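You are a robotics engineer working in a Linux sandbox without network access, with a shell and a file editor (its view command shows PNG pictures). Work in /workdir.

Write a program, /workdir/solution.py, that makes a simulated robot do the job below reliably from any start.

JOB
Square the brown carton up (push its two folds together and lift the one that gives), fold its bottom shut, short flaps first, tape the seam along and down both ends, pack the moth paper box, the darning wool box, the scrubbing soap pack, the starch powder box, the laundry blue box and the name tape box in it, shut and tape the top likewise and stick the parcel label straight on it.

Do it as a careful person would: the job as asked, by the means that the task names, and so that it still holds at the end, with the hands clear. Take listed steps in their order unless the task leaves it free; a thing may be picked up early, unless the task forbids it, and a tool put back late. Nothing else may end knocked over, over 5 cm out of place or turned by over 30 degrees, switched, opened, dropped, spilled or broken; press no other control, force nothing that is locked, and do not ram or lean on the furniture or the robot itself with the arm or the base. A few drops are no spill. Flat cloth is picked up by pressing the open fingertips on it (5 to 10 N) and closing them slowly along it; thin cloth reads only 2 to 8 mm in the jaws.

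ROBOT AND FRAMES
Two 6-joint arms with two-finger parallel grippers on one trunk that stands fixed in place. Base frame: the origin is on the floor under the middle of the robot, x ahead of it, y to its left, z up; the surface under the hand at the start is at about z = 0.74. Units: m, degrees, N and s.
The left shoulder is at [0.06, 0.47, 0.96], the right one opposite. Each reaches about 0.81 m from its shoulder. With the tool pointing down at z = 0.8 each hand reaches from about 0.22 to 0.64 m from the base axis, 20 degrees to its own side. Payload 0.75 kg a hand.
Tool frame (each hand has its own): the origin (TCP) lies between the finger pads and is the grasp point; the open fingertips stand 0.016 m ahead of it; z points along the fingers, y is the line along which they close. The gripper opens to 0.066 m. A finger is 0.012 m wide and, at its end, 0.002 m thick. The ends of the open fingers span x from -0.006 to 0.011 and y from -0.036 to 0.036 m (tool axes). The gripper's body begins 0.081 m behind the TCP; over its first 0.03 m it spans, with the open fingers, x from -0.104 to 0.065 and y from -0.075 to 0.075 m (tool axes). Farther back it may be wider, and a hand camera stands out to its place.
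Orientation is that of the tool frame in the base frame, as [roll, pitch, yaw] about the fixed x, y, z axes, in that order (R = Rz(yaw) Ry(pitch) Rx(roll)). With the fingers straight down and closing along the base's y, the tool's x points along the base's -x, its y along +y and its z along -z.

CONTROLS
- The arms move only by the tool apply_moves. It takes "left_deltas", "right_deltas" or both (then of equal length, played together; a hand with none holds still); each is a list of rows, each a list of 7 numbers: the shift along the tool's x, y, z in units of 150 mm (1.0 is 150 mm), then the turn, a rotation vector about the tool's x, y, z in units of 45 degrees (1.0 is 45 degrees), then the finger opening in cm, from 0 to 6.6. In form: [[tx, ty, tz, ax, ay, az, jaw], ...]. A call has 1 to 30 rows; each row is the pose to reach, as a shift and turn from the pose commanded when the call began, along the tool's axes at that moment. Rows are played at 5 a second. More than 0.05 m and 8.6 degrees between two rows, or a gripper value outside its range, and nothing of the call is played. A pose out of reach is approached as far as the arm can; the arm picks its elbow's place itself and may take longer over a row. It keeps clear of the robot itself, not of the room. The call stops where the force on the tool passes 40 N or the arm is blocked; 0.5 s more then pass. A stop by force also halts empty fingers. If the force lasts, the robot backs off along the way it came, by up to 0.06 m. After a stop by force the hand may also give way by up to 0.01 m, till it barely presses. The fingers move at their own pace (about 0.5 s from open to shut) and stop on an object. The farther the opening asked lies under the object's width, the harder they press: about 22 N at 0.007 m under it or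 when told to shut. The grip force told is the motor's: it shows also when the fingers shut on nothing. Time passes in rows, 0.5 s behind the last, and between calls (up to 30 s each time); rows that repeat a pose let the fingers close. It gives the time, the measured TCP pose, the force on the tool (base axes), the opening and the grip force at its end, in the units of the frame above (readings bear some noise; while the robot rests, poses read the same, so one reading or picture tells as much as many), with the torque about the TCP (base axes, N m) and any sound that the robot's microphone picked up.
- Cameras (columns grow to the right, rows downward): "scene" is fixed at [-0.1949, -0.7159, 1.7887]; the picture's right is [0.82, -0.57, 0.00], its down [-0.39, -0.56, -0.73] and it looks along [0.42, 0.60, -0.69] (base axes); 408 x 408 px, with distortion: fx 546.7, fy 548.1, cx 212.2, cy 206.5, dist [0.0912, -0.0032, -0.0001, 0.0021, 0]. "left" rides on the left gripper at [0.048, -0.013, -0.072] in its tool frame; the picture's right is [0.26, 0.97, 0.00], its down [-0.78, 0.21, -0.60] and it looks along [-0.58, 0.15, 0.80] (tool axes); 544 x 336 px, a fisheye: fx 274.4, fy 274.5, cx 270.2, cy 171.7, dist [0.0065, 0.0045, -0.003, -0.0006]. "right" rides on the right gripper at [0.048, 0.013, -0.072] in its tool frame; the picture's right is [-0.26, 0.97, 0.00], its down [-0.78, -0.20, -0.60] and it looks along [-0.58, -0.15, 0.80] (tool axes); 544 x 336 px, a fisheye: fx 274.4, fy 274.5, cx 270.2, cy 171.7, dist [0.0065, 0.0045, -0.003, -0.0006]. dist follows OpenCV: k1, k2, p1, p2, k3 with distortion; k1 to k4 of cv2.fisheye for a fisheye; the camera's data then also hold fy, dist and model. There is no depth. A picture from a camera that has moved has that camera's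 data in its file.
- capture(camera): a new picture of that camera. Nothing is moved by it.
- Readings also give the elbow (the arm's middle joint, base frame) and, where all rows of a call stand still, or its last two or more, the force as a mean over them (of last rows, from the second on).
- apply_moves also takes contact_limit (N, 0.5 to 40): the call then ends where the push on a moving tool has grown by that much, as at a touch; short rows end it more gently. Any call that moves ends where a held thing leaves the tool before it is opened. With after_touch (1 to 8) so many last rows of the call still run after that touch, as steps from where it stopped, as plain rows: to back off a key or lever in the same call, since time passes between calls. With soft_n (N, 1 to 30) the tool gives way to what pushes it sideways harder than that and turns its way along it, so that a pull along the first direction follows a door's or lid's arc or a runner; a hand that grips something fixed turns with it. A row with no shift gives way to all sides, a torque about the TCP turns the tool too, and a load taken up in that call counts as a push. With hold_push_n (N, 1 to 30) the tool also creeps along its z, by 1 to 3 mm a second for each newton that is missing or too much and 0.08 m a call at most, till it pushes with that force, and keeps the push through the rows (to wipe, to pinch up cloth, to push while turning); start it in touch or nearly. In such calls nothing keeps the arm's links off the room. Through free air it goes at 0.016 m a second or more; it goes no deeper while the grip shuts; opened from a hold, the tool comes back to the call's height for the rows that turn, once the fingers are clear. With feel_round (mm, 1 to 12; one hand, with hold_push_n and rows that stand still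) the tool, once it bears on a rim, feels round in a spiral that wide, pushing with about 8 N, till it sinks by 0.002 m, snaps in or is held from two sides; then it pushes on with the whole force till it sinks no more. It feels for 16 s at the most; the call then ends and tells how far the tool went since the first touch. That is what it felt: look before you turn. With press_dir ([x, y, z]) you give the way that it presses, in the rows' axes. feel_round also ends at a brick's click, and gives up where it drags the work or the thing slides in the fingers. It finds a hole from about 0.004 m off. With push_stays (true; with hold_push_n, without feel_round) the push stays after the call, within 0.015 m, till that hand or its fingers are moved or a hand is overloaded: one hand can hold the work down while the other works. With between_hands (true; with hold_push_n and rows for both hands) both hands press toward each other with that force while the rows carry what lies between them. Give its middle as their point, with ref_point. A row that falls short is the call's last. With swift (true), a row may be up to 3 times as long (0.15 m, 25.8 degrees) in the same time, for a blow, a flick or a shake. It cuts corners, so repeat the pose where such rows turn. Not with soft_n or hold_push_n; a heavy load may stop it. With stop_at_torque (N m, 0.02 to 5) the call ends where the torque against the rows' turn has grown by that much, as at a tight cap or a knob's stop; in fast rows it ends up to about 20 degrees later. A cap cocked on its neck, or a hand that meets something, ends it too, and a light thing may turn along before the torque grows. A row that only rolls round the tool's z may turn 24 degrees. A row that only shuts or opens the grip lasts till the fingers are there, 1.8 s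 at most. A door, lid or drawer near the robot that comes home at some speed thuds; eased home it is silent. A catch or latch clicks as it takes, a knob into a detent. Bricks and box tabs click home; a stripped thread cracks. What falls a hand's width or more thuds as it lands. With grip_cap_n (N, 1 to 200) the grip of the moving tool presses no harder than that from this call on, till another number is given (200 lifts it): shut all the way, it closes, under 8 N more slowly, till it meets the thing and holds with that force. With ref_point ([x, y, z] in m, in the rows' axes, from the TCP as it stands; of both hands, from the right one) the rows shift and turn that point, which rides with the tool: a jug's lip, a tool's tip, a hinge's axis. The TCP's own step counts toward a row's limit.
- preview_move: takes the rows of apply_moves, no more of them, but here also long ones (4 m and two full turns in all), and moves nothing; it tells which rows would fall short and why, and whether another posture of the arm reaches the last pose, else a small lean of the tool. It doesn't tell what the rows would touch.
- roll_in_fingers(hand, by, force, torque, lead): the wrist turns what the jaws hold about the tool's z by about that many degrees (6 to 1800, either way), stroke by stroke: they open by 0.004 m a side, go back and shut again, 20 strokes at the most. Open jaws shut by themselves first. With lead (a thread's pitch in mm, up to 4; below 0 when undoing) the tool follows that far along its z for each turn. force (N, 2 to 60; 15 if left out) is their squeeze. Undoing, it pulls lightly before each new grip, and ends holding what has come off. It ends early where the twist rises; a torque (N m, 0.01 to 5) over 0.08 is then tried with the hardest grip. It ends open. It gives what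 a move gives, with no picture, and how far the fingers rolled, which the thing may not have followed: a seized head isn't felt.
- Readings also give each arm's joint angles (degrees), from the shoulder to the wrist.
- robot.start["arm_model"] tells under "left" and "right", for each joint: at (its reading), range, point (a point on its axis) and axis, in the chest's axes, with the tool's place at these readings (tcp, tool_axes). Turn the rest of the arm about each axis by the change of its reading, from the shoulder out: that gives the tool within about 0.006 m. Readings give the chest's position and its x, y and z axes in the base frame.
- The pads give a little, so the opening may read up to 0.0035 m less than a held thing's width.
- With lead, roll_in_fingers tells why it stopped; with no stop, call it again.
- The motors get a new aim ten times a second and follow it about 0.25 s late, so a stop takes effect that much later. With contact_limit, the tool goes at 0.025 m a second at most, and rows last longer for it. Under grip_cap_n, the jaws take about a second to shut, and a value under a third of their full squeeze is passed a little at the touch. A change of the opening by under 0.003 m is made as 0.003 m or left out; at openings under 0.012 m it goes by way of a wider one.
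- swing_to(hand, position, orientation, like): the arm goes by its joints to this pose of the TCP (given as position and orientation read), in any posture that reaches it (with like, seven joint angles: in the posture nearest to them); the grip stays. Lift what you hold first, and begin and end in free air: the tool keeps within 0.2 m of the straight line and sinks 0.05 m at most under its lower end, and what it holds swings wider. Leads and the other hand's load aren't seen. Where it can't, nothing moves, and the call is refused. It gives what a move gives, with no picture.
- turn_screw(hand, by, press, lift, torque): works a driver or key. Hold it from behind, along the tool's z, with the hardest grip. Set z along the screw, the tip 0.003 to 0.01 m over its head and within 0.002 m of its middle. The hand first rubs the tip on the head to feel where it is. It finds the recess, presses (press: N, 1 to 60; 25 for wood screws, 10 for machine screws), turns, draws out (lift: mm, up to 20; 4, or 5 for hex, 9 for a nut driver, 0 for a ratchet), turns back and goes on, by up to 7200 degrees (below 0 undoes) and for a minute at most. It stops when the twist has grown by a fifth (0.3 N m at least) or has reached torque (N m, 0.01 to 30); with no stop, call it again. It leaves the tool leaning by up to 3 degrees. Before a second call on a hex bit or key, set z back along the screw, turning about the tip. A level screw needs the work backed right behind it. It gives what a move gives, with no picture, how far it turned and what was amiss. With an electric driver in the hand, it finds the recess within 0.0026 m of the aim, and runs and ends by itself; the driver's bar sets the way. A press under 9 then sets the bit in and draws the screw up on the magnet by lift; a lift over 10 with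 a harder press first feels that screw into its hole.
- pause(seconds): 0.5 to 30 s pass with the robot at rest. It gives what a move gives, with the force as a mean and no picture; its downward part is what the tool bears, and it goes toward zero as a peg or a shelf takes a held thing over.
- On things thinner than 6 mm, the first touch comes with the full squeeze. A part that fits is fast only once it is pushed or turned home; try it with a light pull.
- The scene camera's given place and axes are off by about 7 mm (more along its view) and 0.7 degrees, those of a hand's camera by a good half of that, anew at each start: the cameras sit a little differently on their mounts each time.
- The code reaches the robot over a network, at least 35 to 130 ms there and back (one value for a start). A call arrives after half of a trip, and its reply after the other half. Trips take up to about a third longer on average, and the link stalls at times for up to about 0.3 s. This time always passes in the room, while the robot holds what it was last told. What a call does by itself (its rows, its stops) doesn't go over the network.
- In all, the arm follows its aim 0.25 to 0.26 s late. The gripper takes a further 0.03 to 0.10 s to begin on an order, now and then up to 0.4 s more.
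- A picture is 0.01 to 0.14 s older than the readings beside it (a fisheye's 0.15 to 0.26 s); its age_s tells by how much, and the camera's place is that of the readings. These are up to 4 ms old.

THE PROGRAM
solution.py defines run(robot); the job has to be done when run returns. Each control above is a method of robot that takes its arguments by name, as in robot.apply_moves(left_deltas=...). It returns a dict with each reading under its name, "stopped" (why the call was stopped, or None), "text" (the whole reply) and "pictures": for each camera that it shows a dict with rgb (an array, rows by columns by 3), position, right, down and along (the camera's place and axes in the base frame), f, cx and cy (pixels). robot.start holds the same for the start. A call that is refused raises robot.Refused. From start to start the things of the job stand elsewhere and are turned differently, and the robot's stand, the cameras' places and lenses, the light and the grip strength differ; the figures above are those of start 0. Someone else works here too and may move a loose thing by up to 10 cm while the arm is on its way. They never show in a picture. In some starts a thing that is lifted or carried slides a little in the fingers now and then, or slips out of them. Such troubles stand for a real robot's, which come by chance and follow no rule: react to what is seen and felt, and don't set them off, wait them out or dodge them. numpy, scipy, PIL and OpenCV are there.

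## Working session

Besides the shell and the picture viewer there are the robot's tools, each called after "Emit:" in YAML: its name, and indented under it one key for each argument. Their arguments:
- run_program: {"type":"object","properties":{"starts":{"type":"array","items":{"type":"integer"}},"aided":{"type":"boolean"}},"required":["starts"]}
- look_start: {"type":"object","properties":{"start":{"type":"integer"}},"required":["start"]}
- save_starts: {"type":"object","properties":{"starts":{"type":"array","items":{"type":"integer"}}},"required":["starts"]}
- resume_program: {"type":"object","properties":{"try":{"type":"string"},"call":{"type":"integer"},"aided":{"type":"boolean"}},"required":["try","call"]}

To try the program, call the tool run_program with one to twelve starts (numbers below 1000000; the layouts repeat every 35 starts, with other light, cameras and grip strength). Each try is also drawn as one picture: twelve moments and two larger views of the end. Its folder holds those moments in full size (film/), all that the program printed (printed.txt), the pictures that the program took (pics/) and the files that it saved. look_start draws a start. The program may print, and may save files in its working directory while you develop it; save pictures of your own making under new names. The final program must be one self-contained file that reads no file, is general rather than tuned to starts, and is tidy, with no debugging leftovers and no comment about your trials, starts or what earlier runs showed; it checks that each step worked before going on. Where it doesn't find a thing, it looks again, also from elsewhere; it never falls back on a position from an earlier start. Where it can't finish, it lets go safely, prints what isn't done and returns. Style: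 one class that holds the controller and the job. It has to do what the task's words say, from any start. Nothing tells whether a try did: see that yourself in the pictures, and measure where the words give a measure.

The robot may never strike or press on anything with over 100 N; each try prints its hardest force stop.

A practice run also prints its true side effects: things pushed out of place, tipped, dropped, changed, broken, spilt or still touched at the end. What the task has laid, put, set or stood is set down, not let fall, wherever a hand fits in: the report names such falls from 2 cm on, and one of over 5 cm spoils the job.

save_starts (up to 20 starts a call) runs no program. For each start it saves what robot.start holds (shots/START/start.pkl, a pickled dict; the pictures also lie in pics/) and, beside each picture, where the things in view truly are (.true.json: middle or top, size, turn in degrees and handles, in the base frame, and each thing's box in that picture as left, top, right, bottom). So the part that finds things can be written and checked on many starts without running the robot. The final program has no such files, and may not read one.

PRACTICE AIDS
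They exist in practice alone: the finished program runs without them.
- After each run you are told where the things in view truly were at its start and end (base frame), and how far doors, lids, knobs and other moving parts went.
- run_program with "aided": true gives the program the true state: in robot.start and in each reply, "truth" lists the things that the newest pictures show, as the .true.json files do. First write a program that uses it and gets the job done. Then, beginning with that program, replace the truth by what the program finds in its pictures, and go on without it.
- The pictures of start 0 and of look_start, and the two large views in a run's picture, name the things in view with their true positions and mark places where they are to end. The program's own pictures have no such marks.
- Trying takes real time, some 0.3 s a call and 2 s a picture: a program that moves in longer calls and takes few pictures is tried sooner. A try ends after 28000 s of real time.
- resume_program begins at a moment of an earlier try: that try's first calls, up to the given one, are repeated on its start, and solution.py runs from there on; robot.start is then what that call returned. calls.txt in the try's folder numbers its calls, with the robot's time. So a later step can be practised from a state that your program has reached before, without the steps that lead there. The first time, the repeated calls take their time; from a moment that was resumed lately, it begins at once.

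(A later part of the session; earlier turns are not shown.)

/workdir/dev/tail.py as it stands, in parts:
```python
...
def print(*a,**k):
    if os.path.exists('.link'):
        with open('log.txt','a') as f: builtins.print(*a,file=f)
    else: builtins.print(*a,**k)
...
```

View /workdir/tmp/m.png

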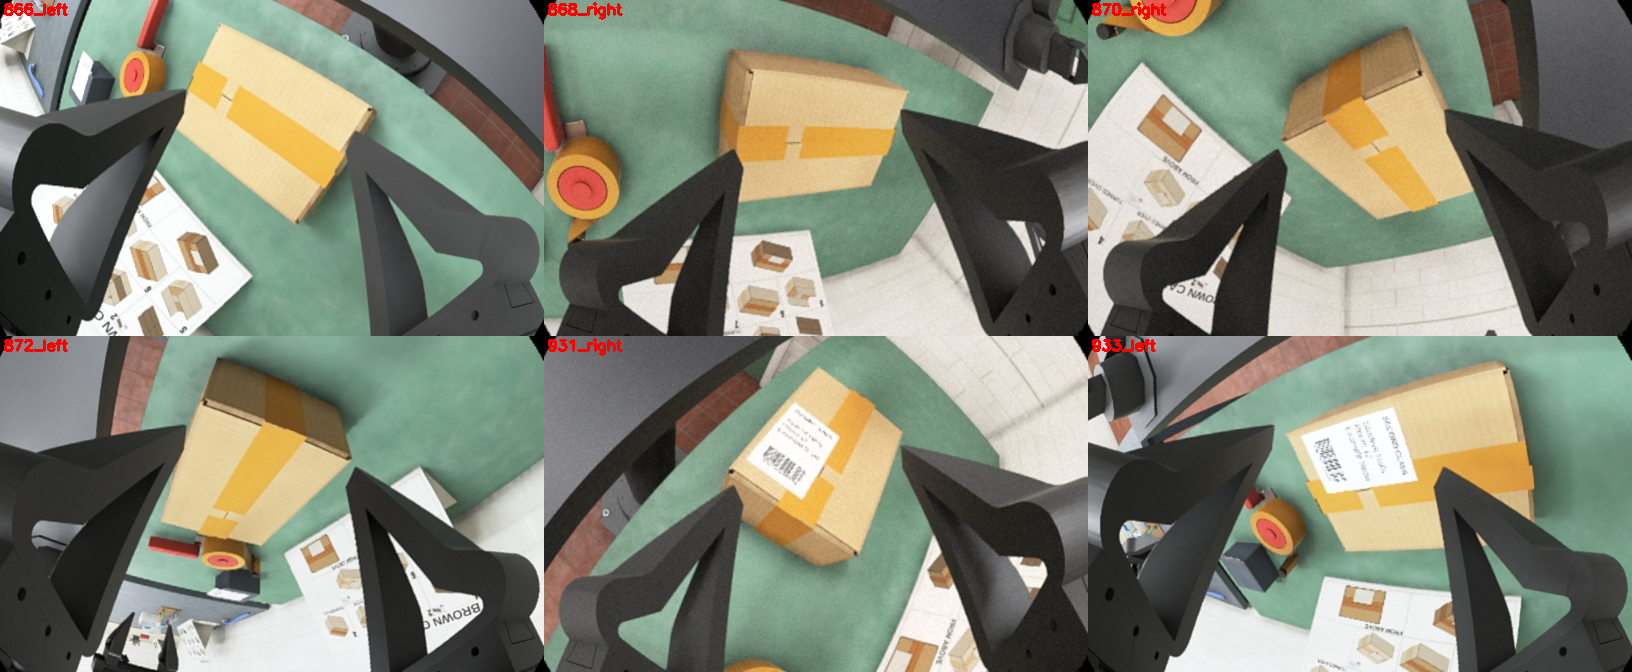

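View /workdir/tmp/m2.png

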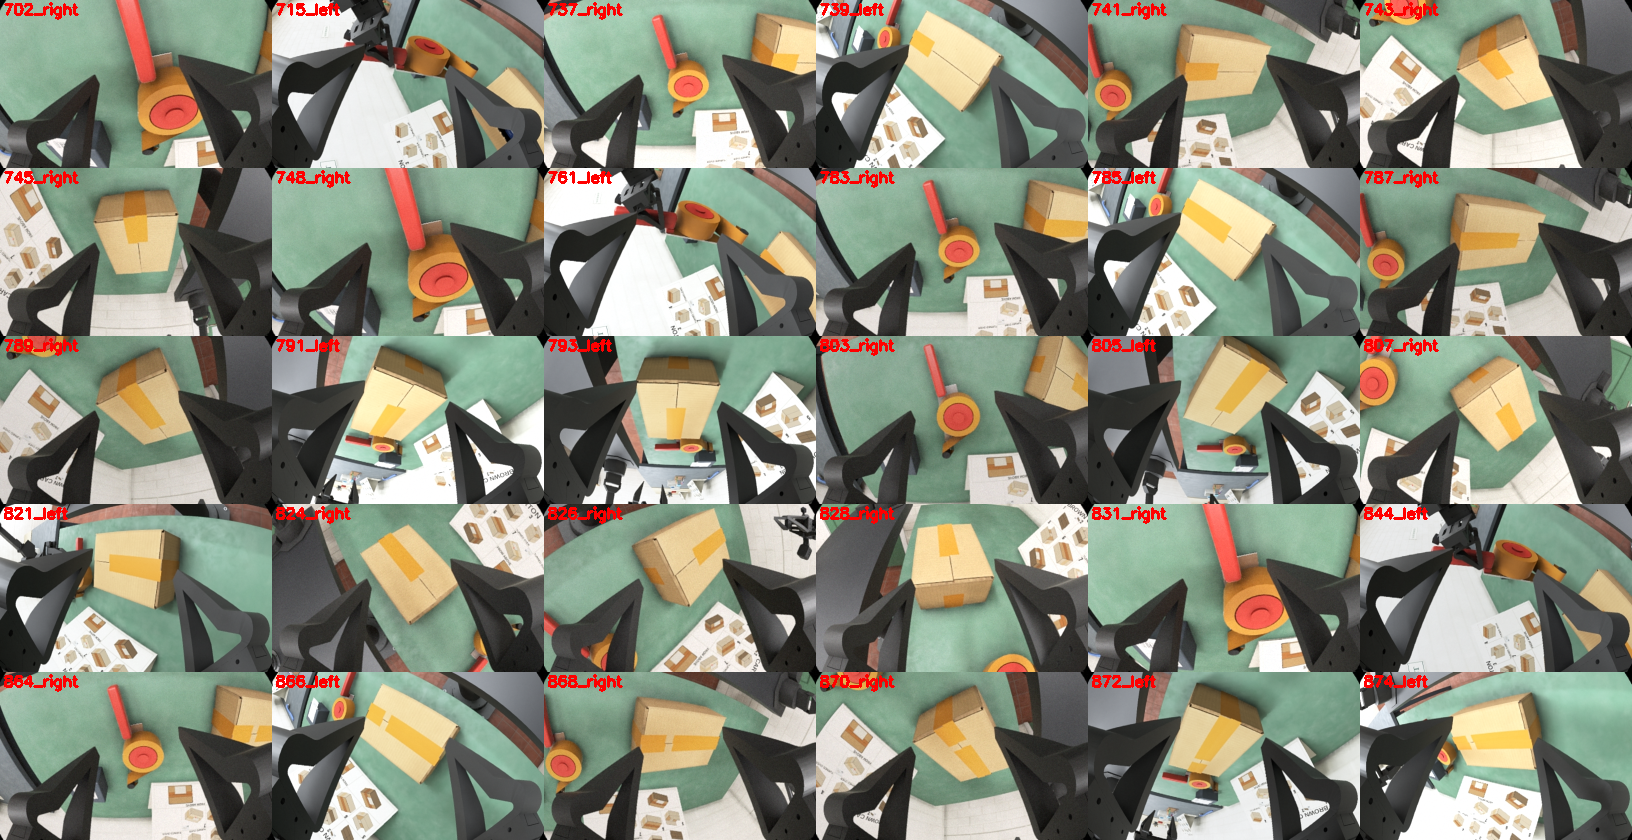

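View /workdir/tmp/items.png

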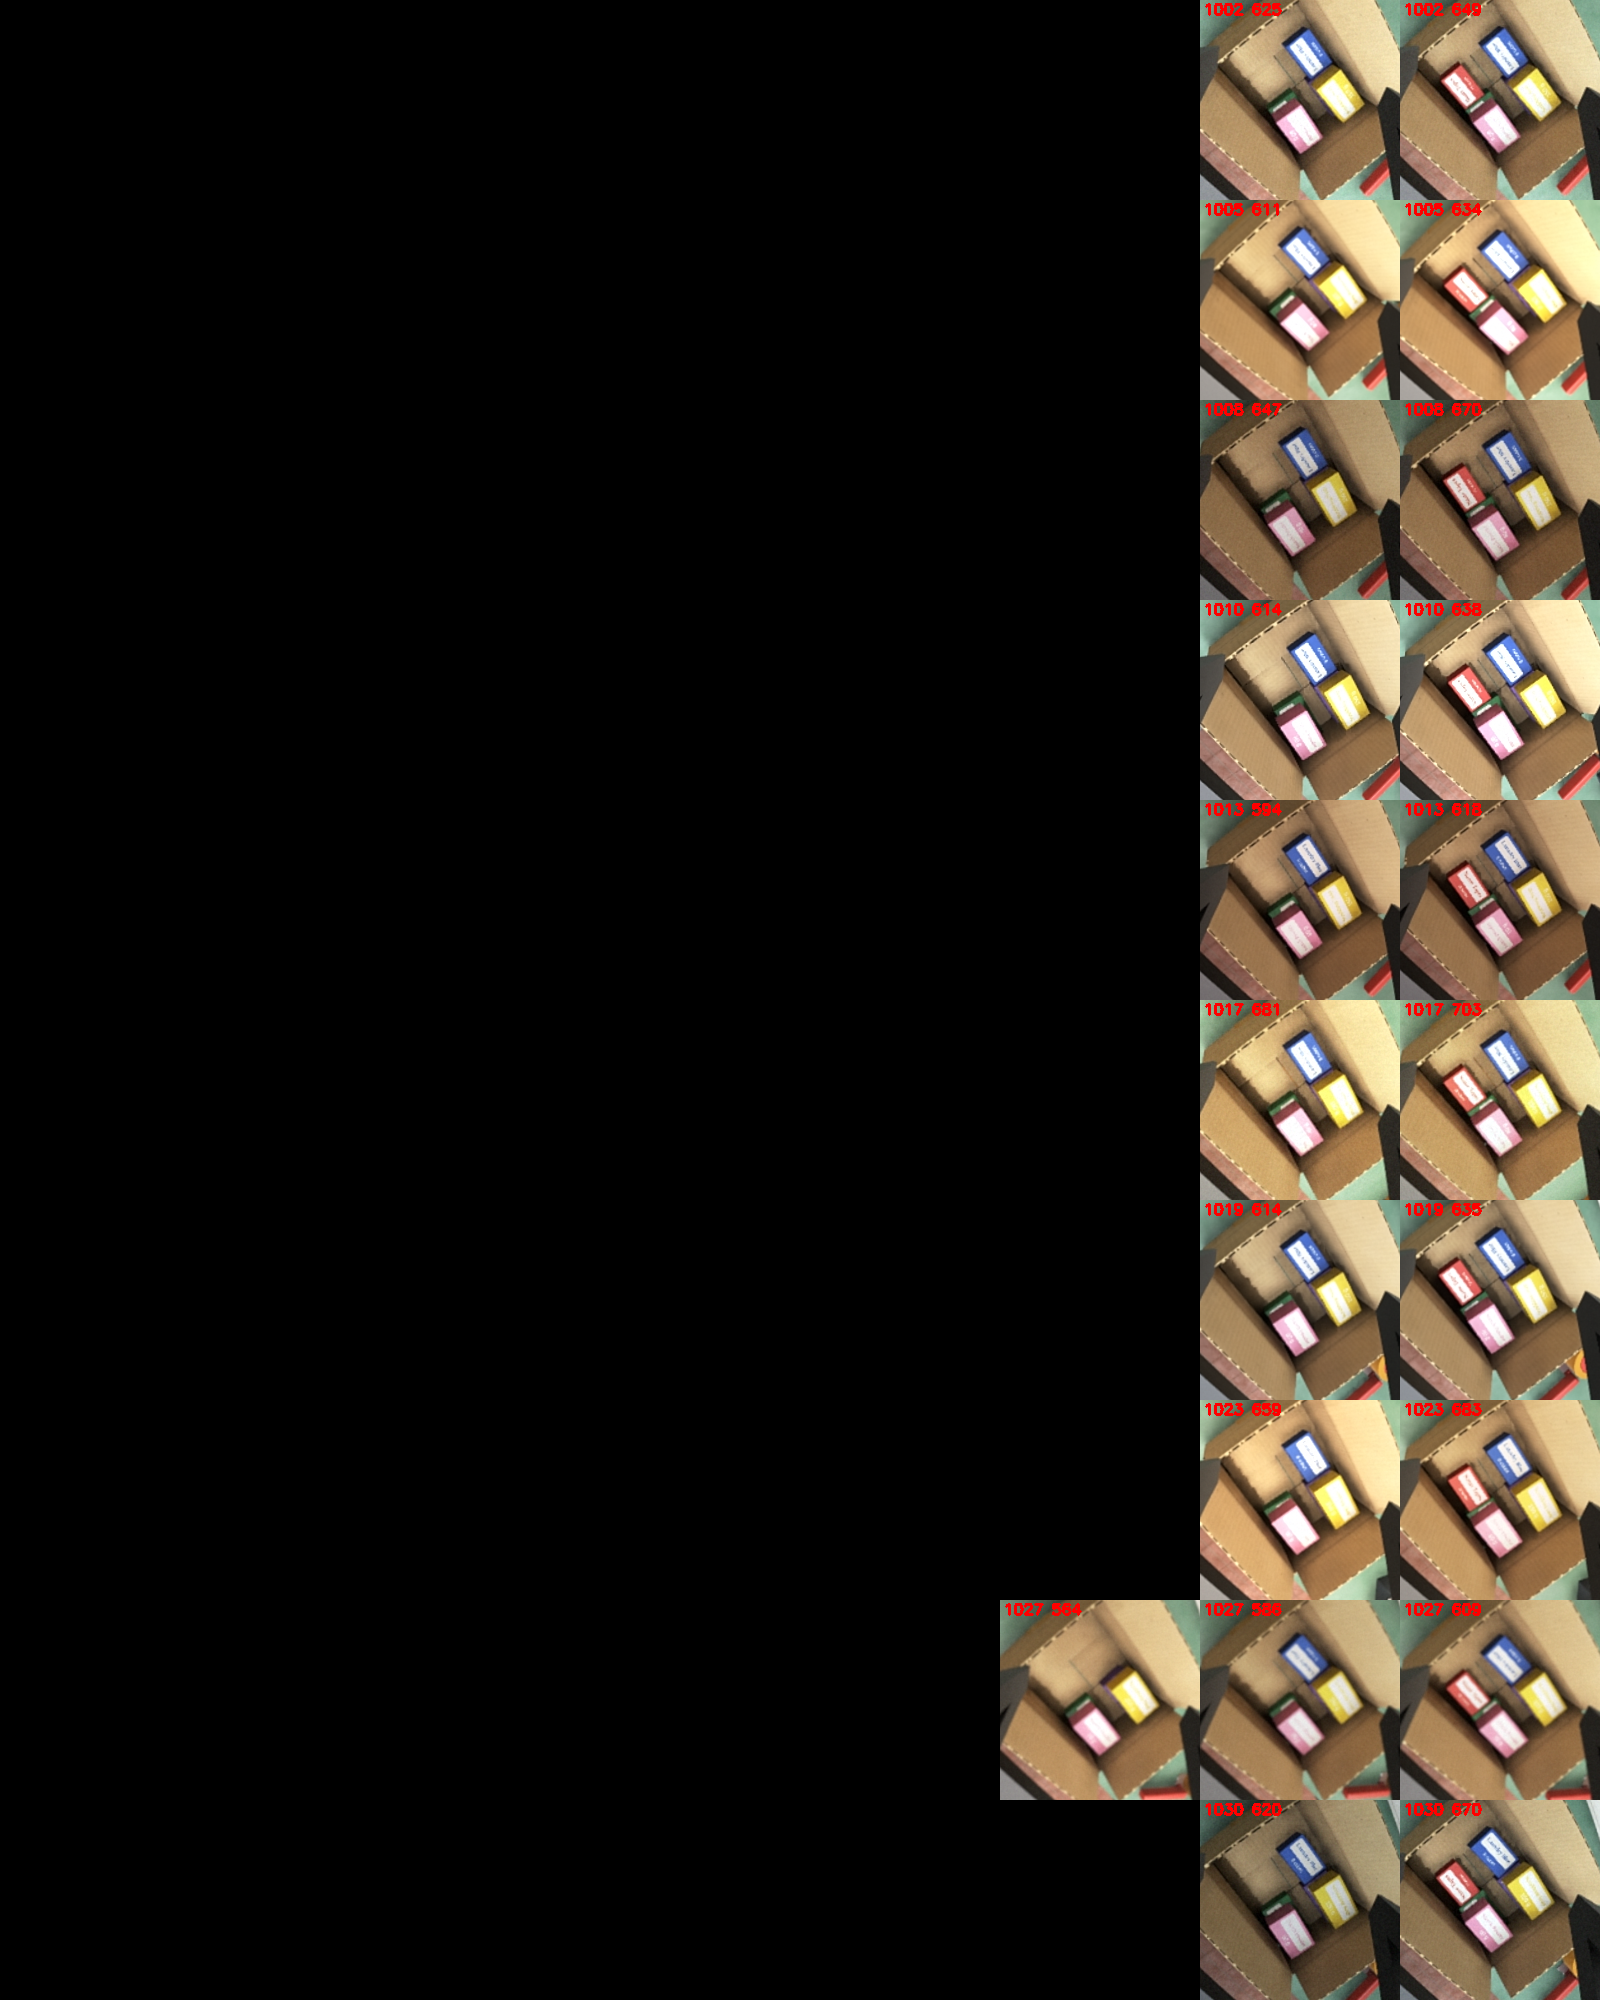

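```bash
cd /workdir; cmp solution.py runs/113_start1019/solution.py && echo "same as tried"; python3 -c "import ast;ast.parse(open('solution.py').read());print('parses')"; grep -nE "open\(|imwrite|imread|pickle|truth|np\.load|np\.save" solution.py; grep -n "^class \|^def run\|^import\|^from" solution.py
```

```text
same as tried
parses
2:import itertools
3:import re
4:from collections import namedtuple
5:from functools import partial
6:from types import SimpleNamespace
8:import cv2
9:import numpy as np
10:from scipy.spatial.distance import cdist
11:from scipy.spatial.transform import Rotation
23:class Failed(Exception):
257:class Block(namedtuple("Block", "centre yaw size top")):
808:class Packer:
2131:def run(robot):
```

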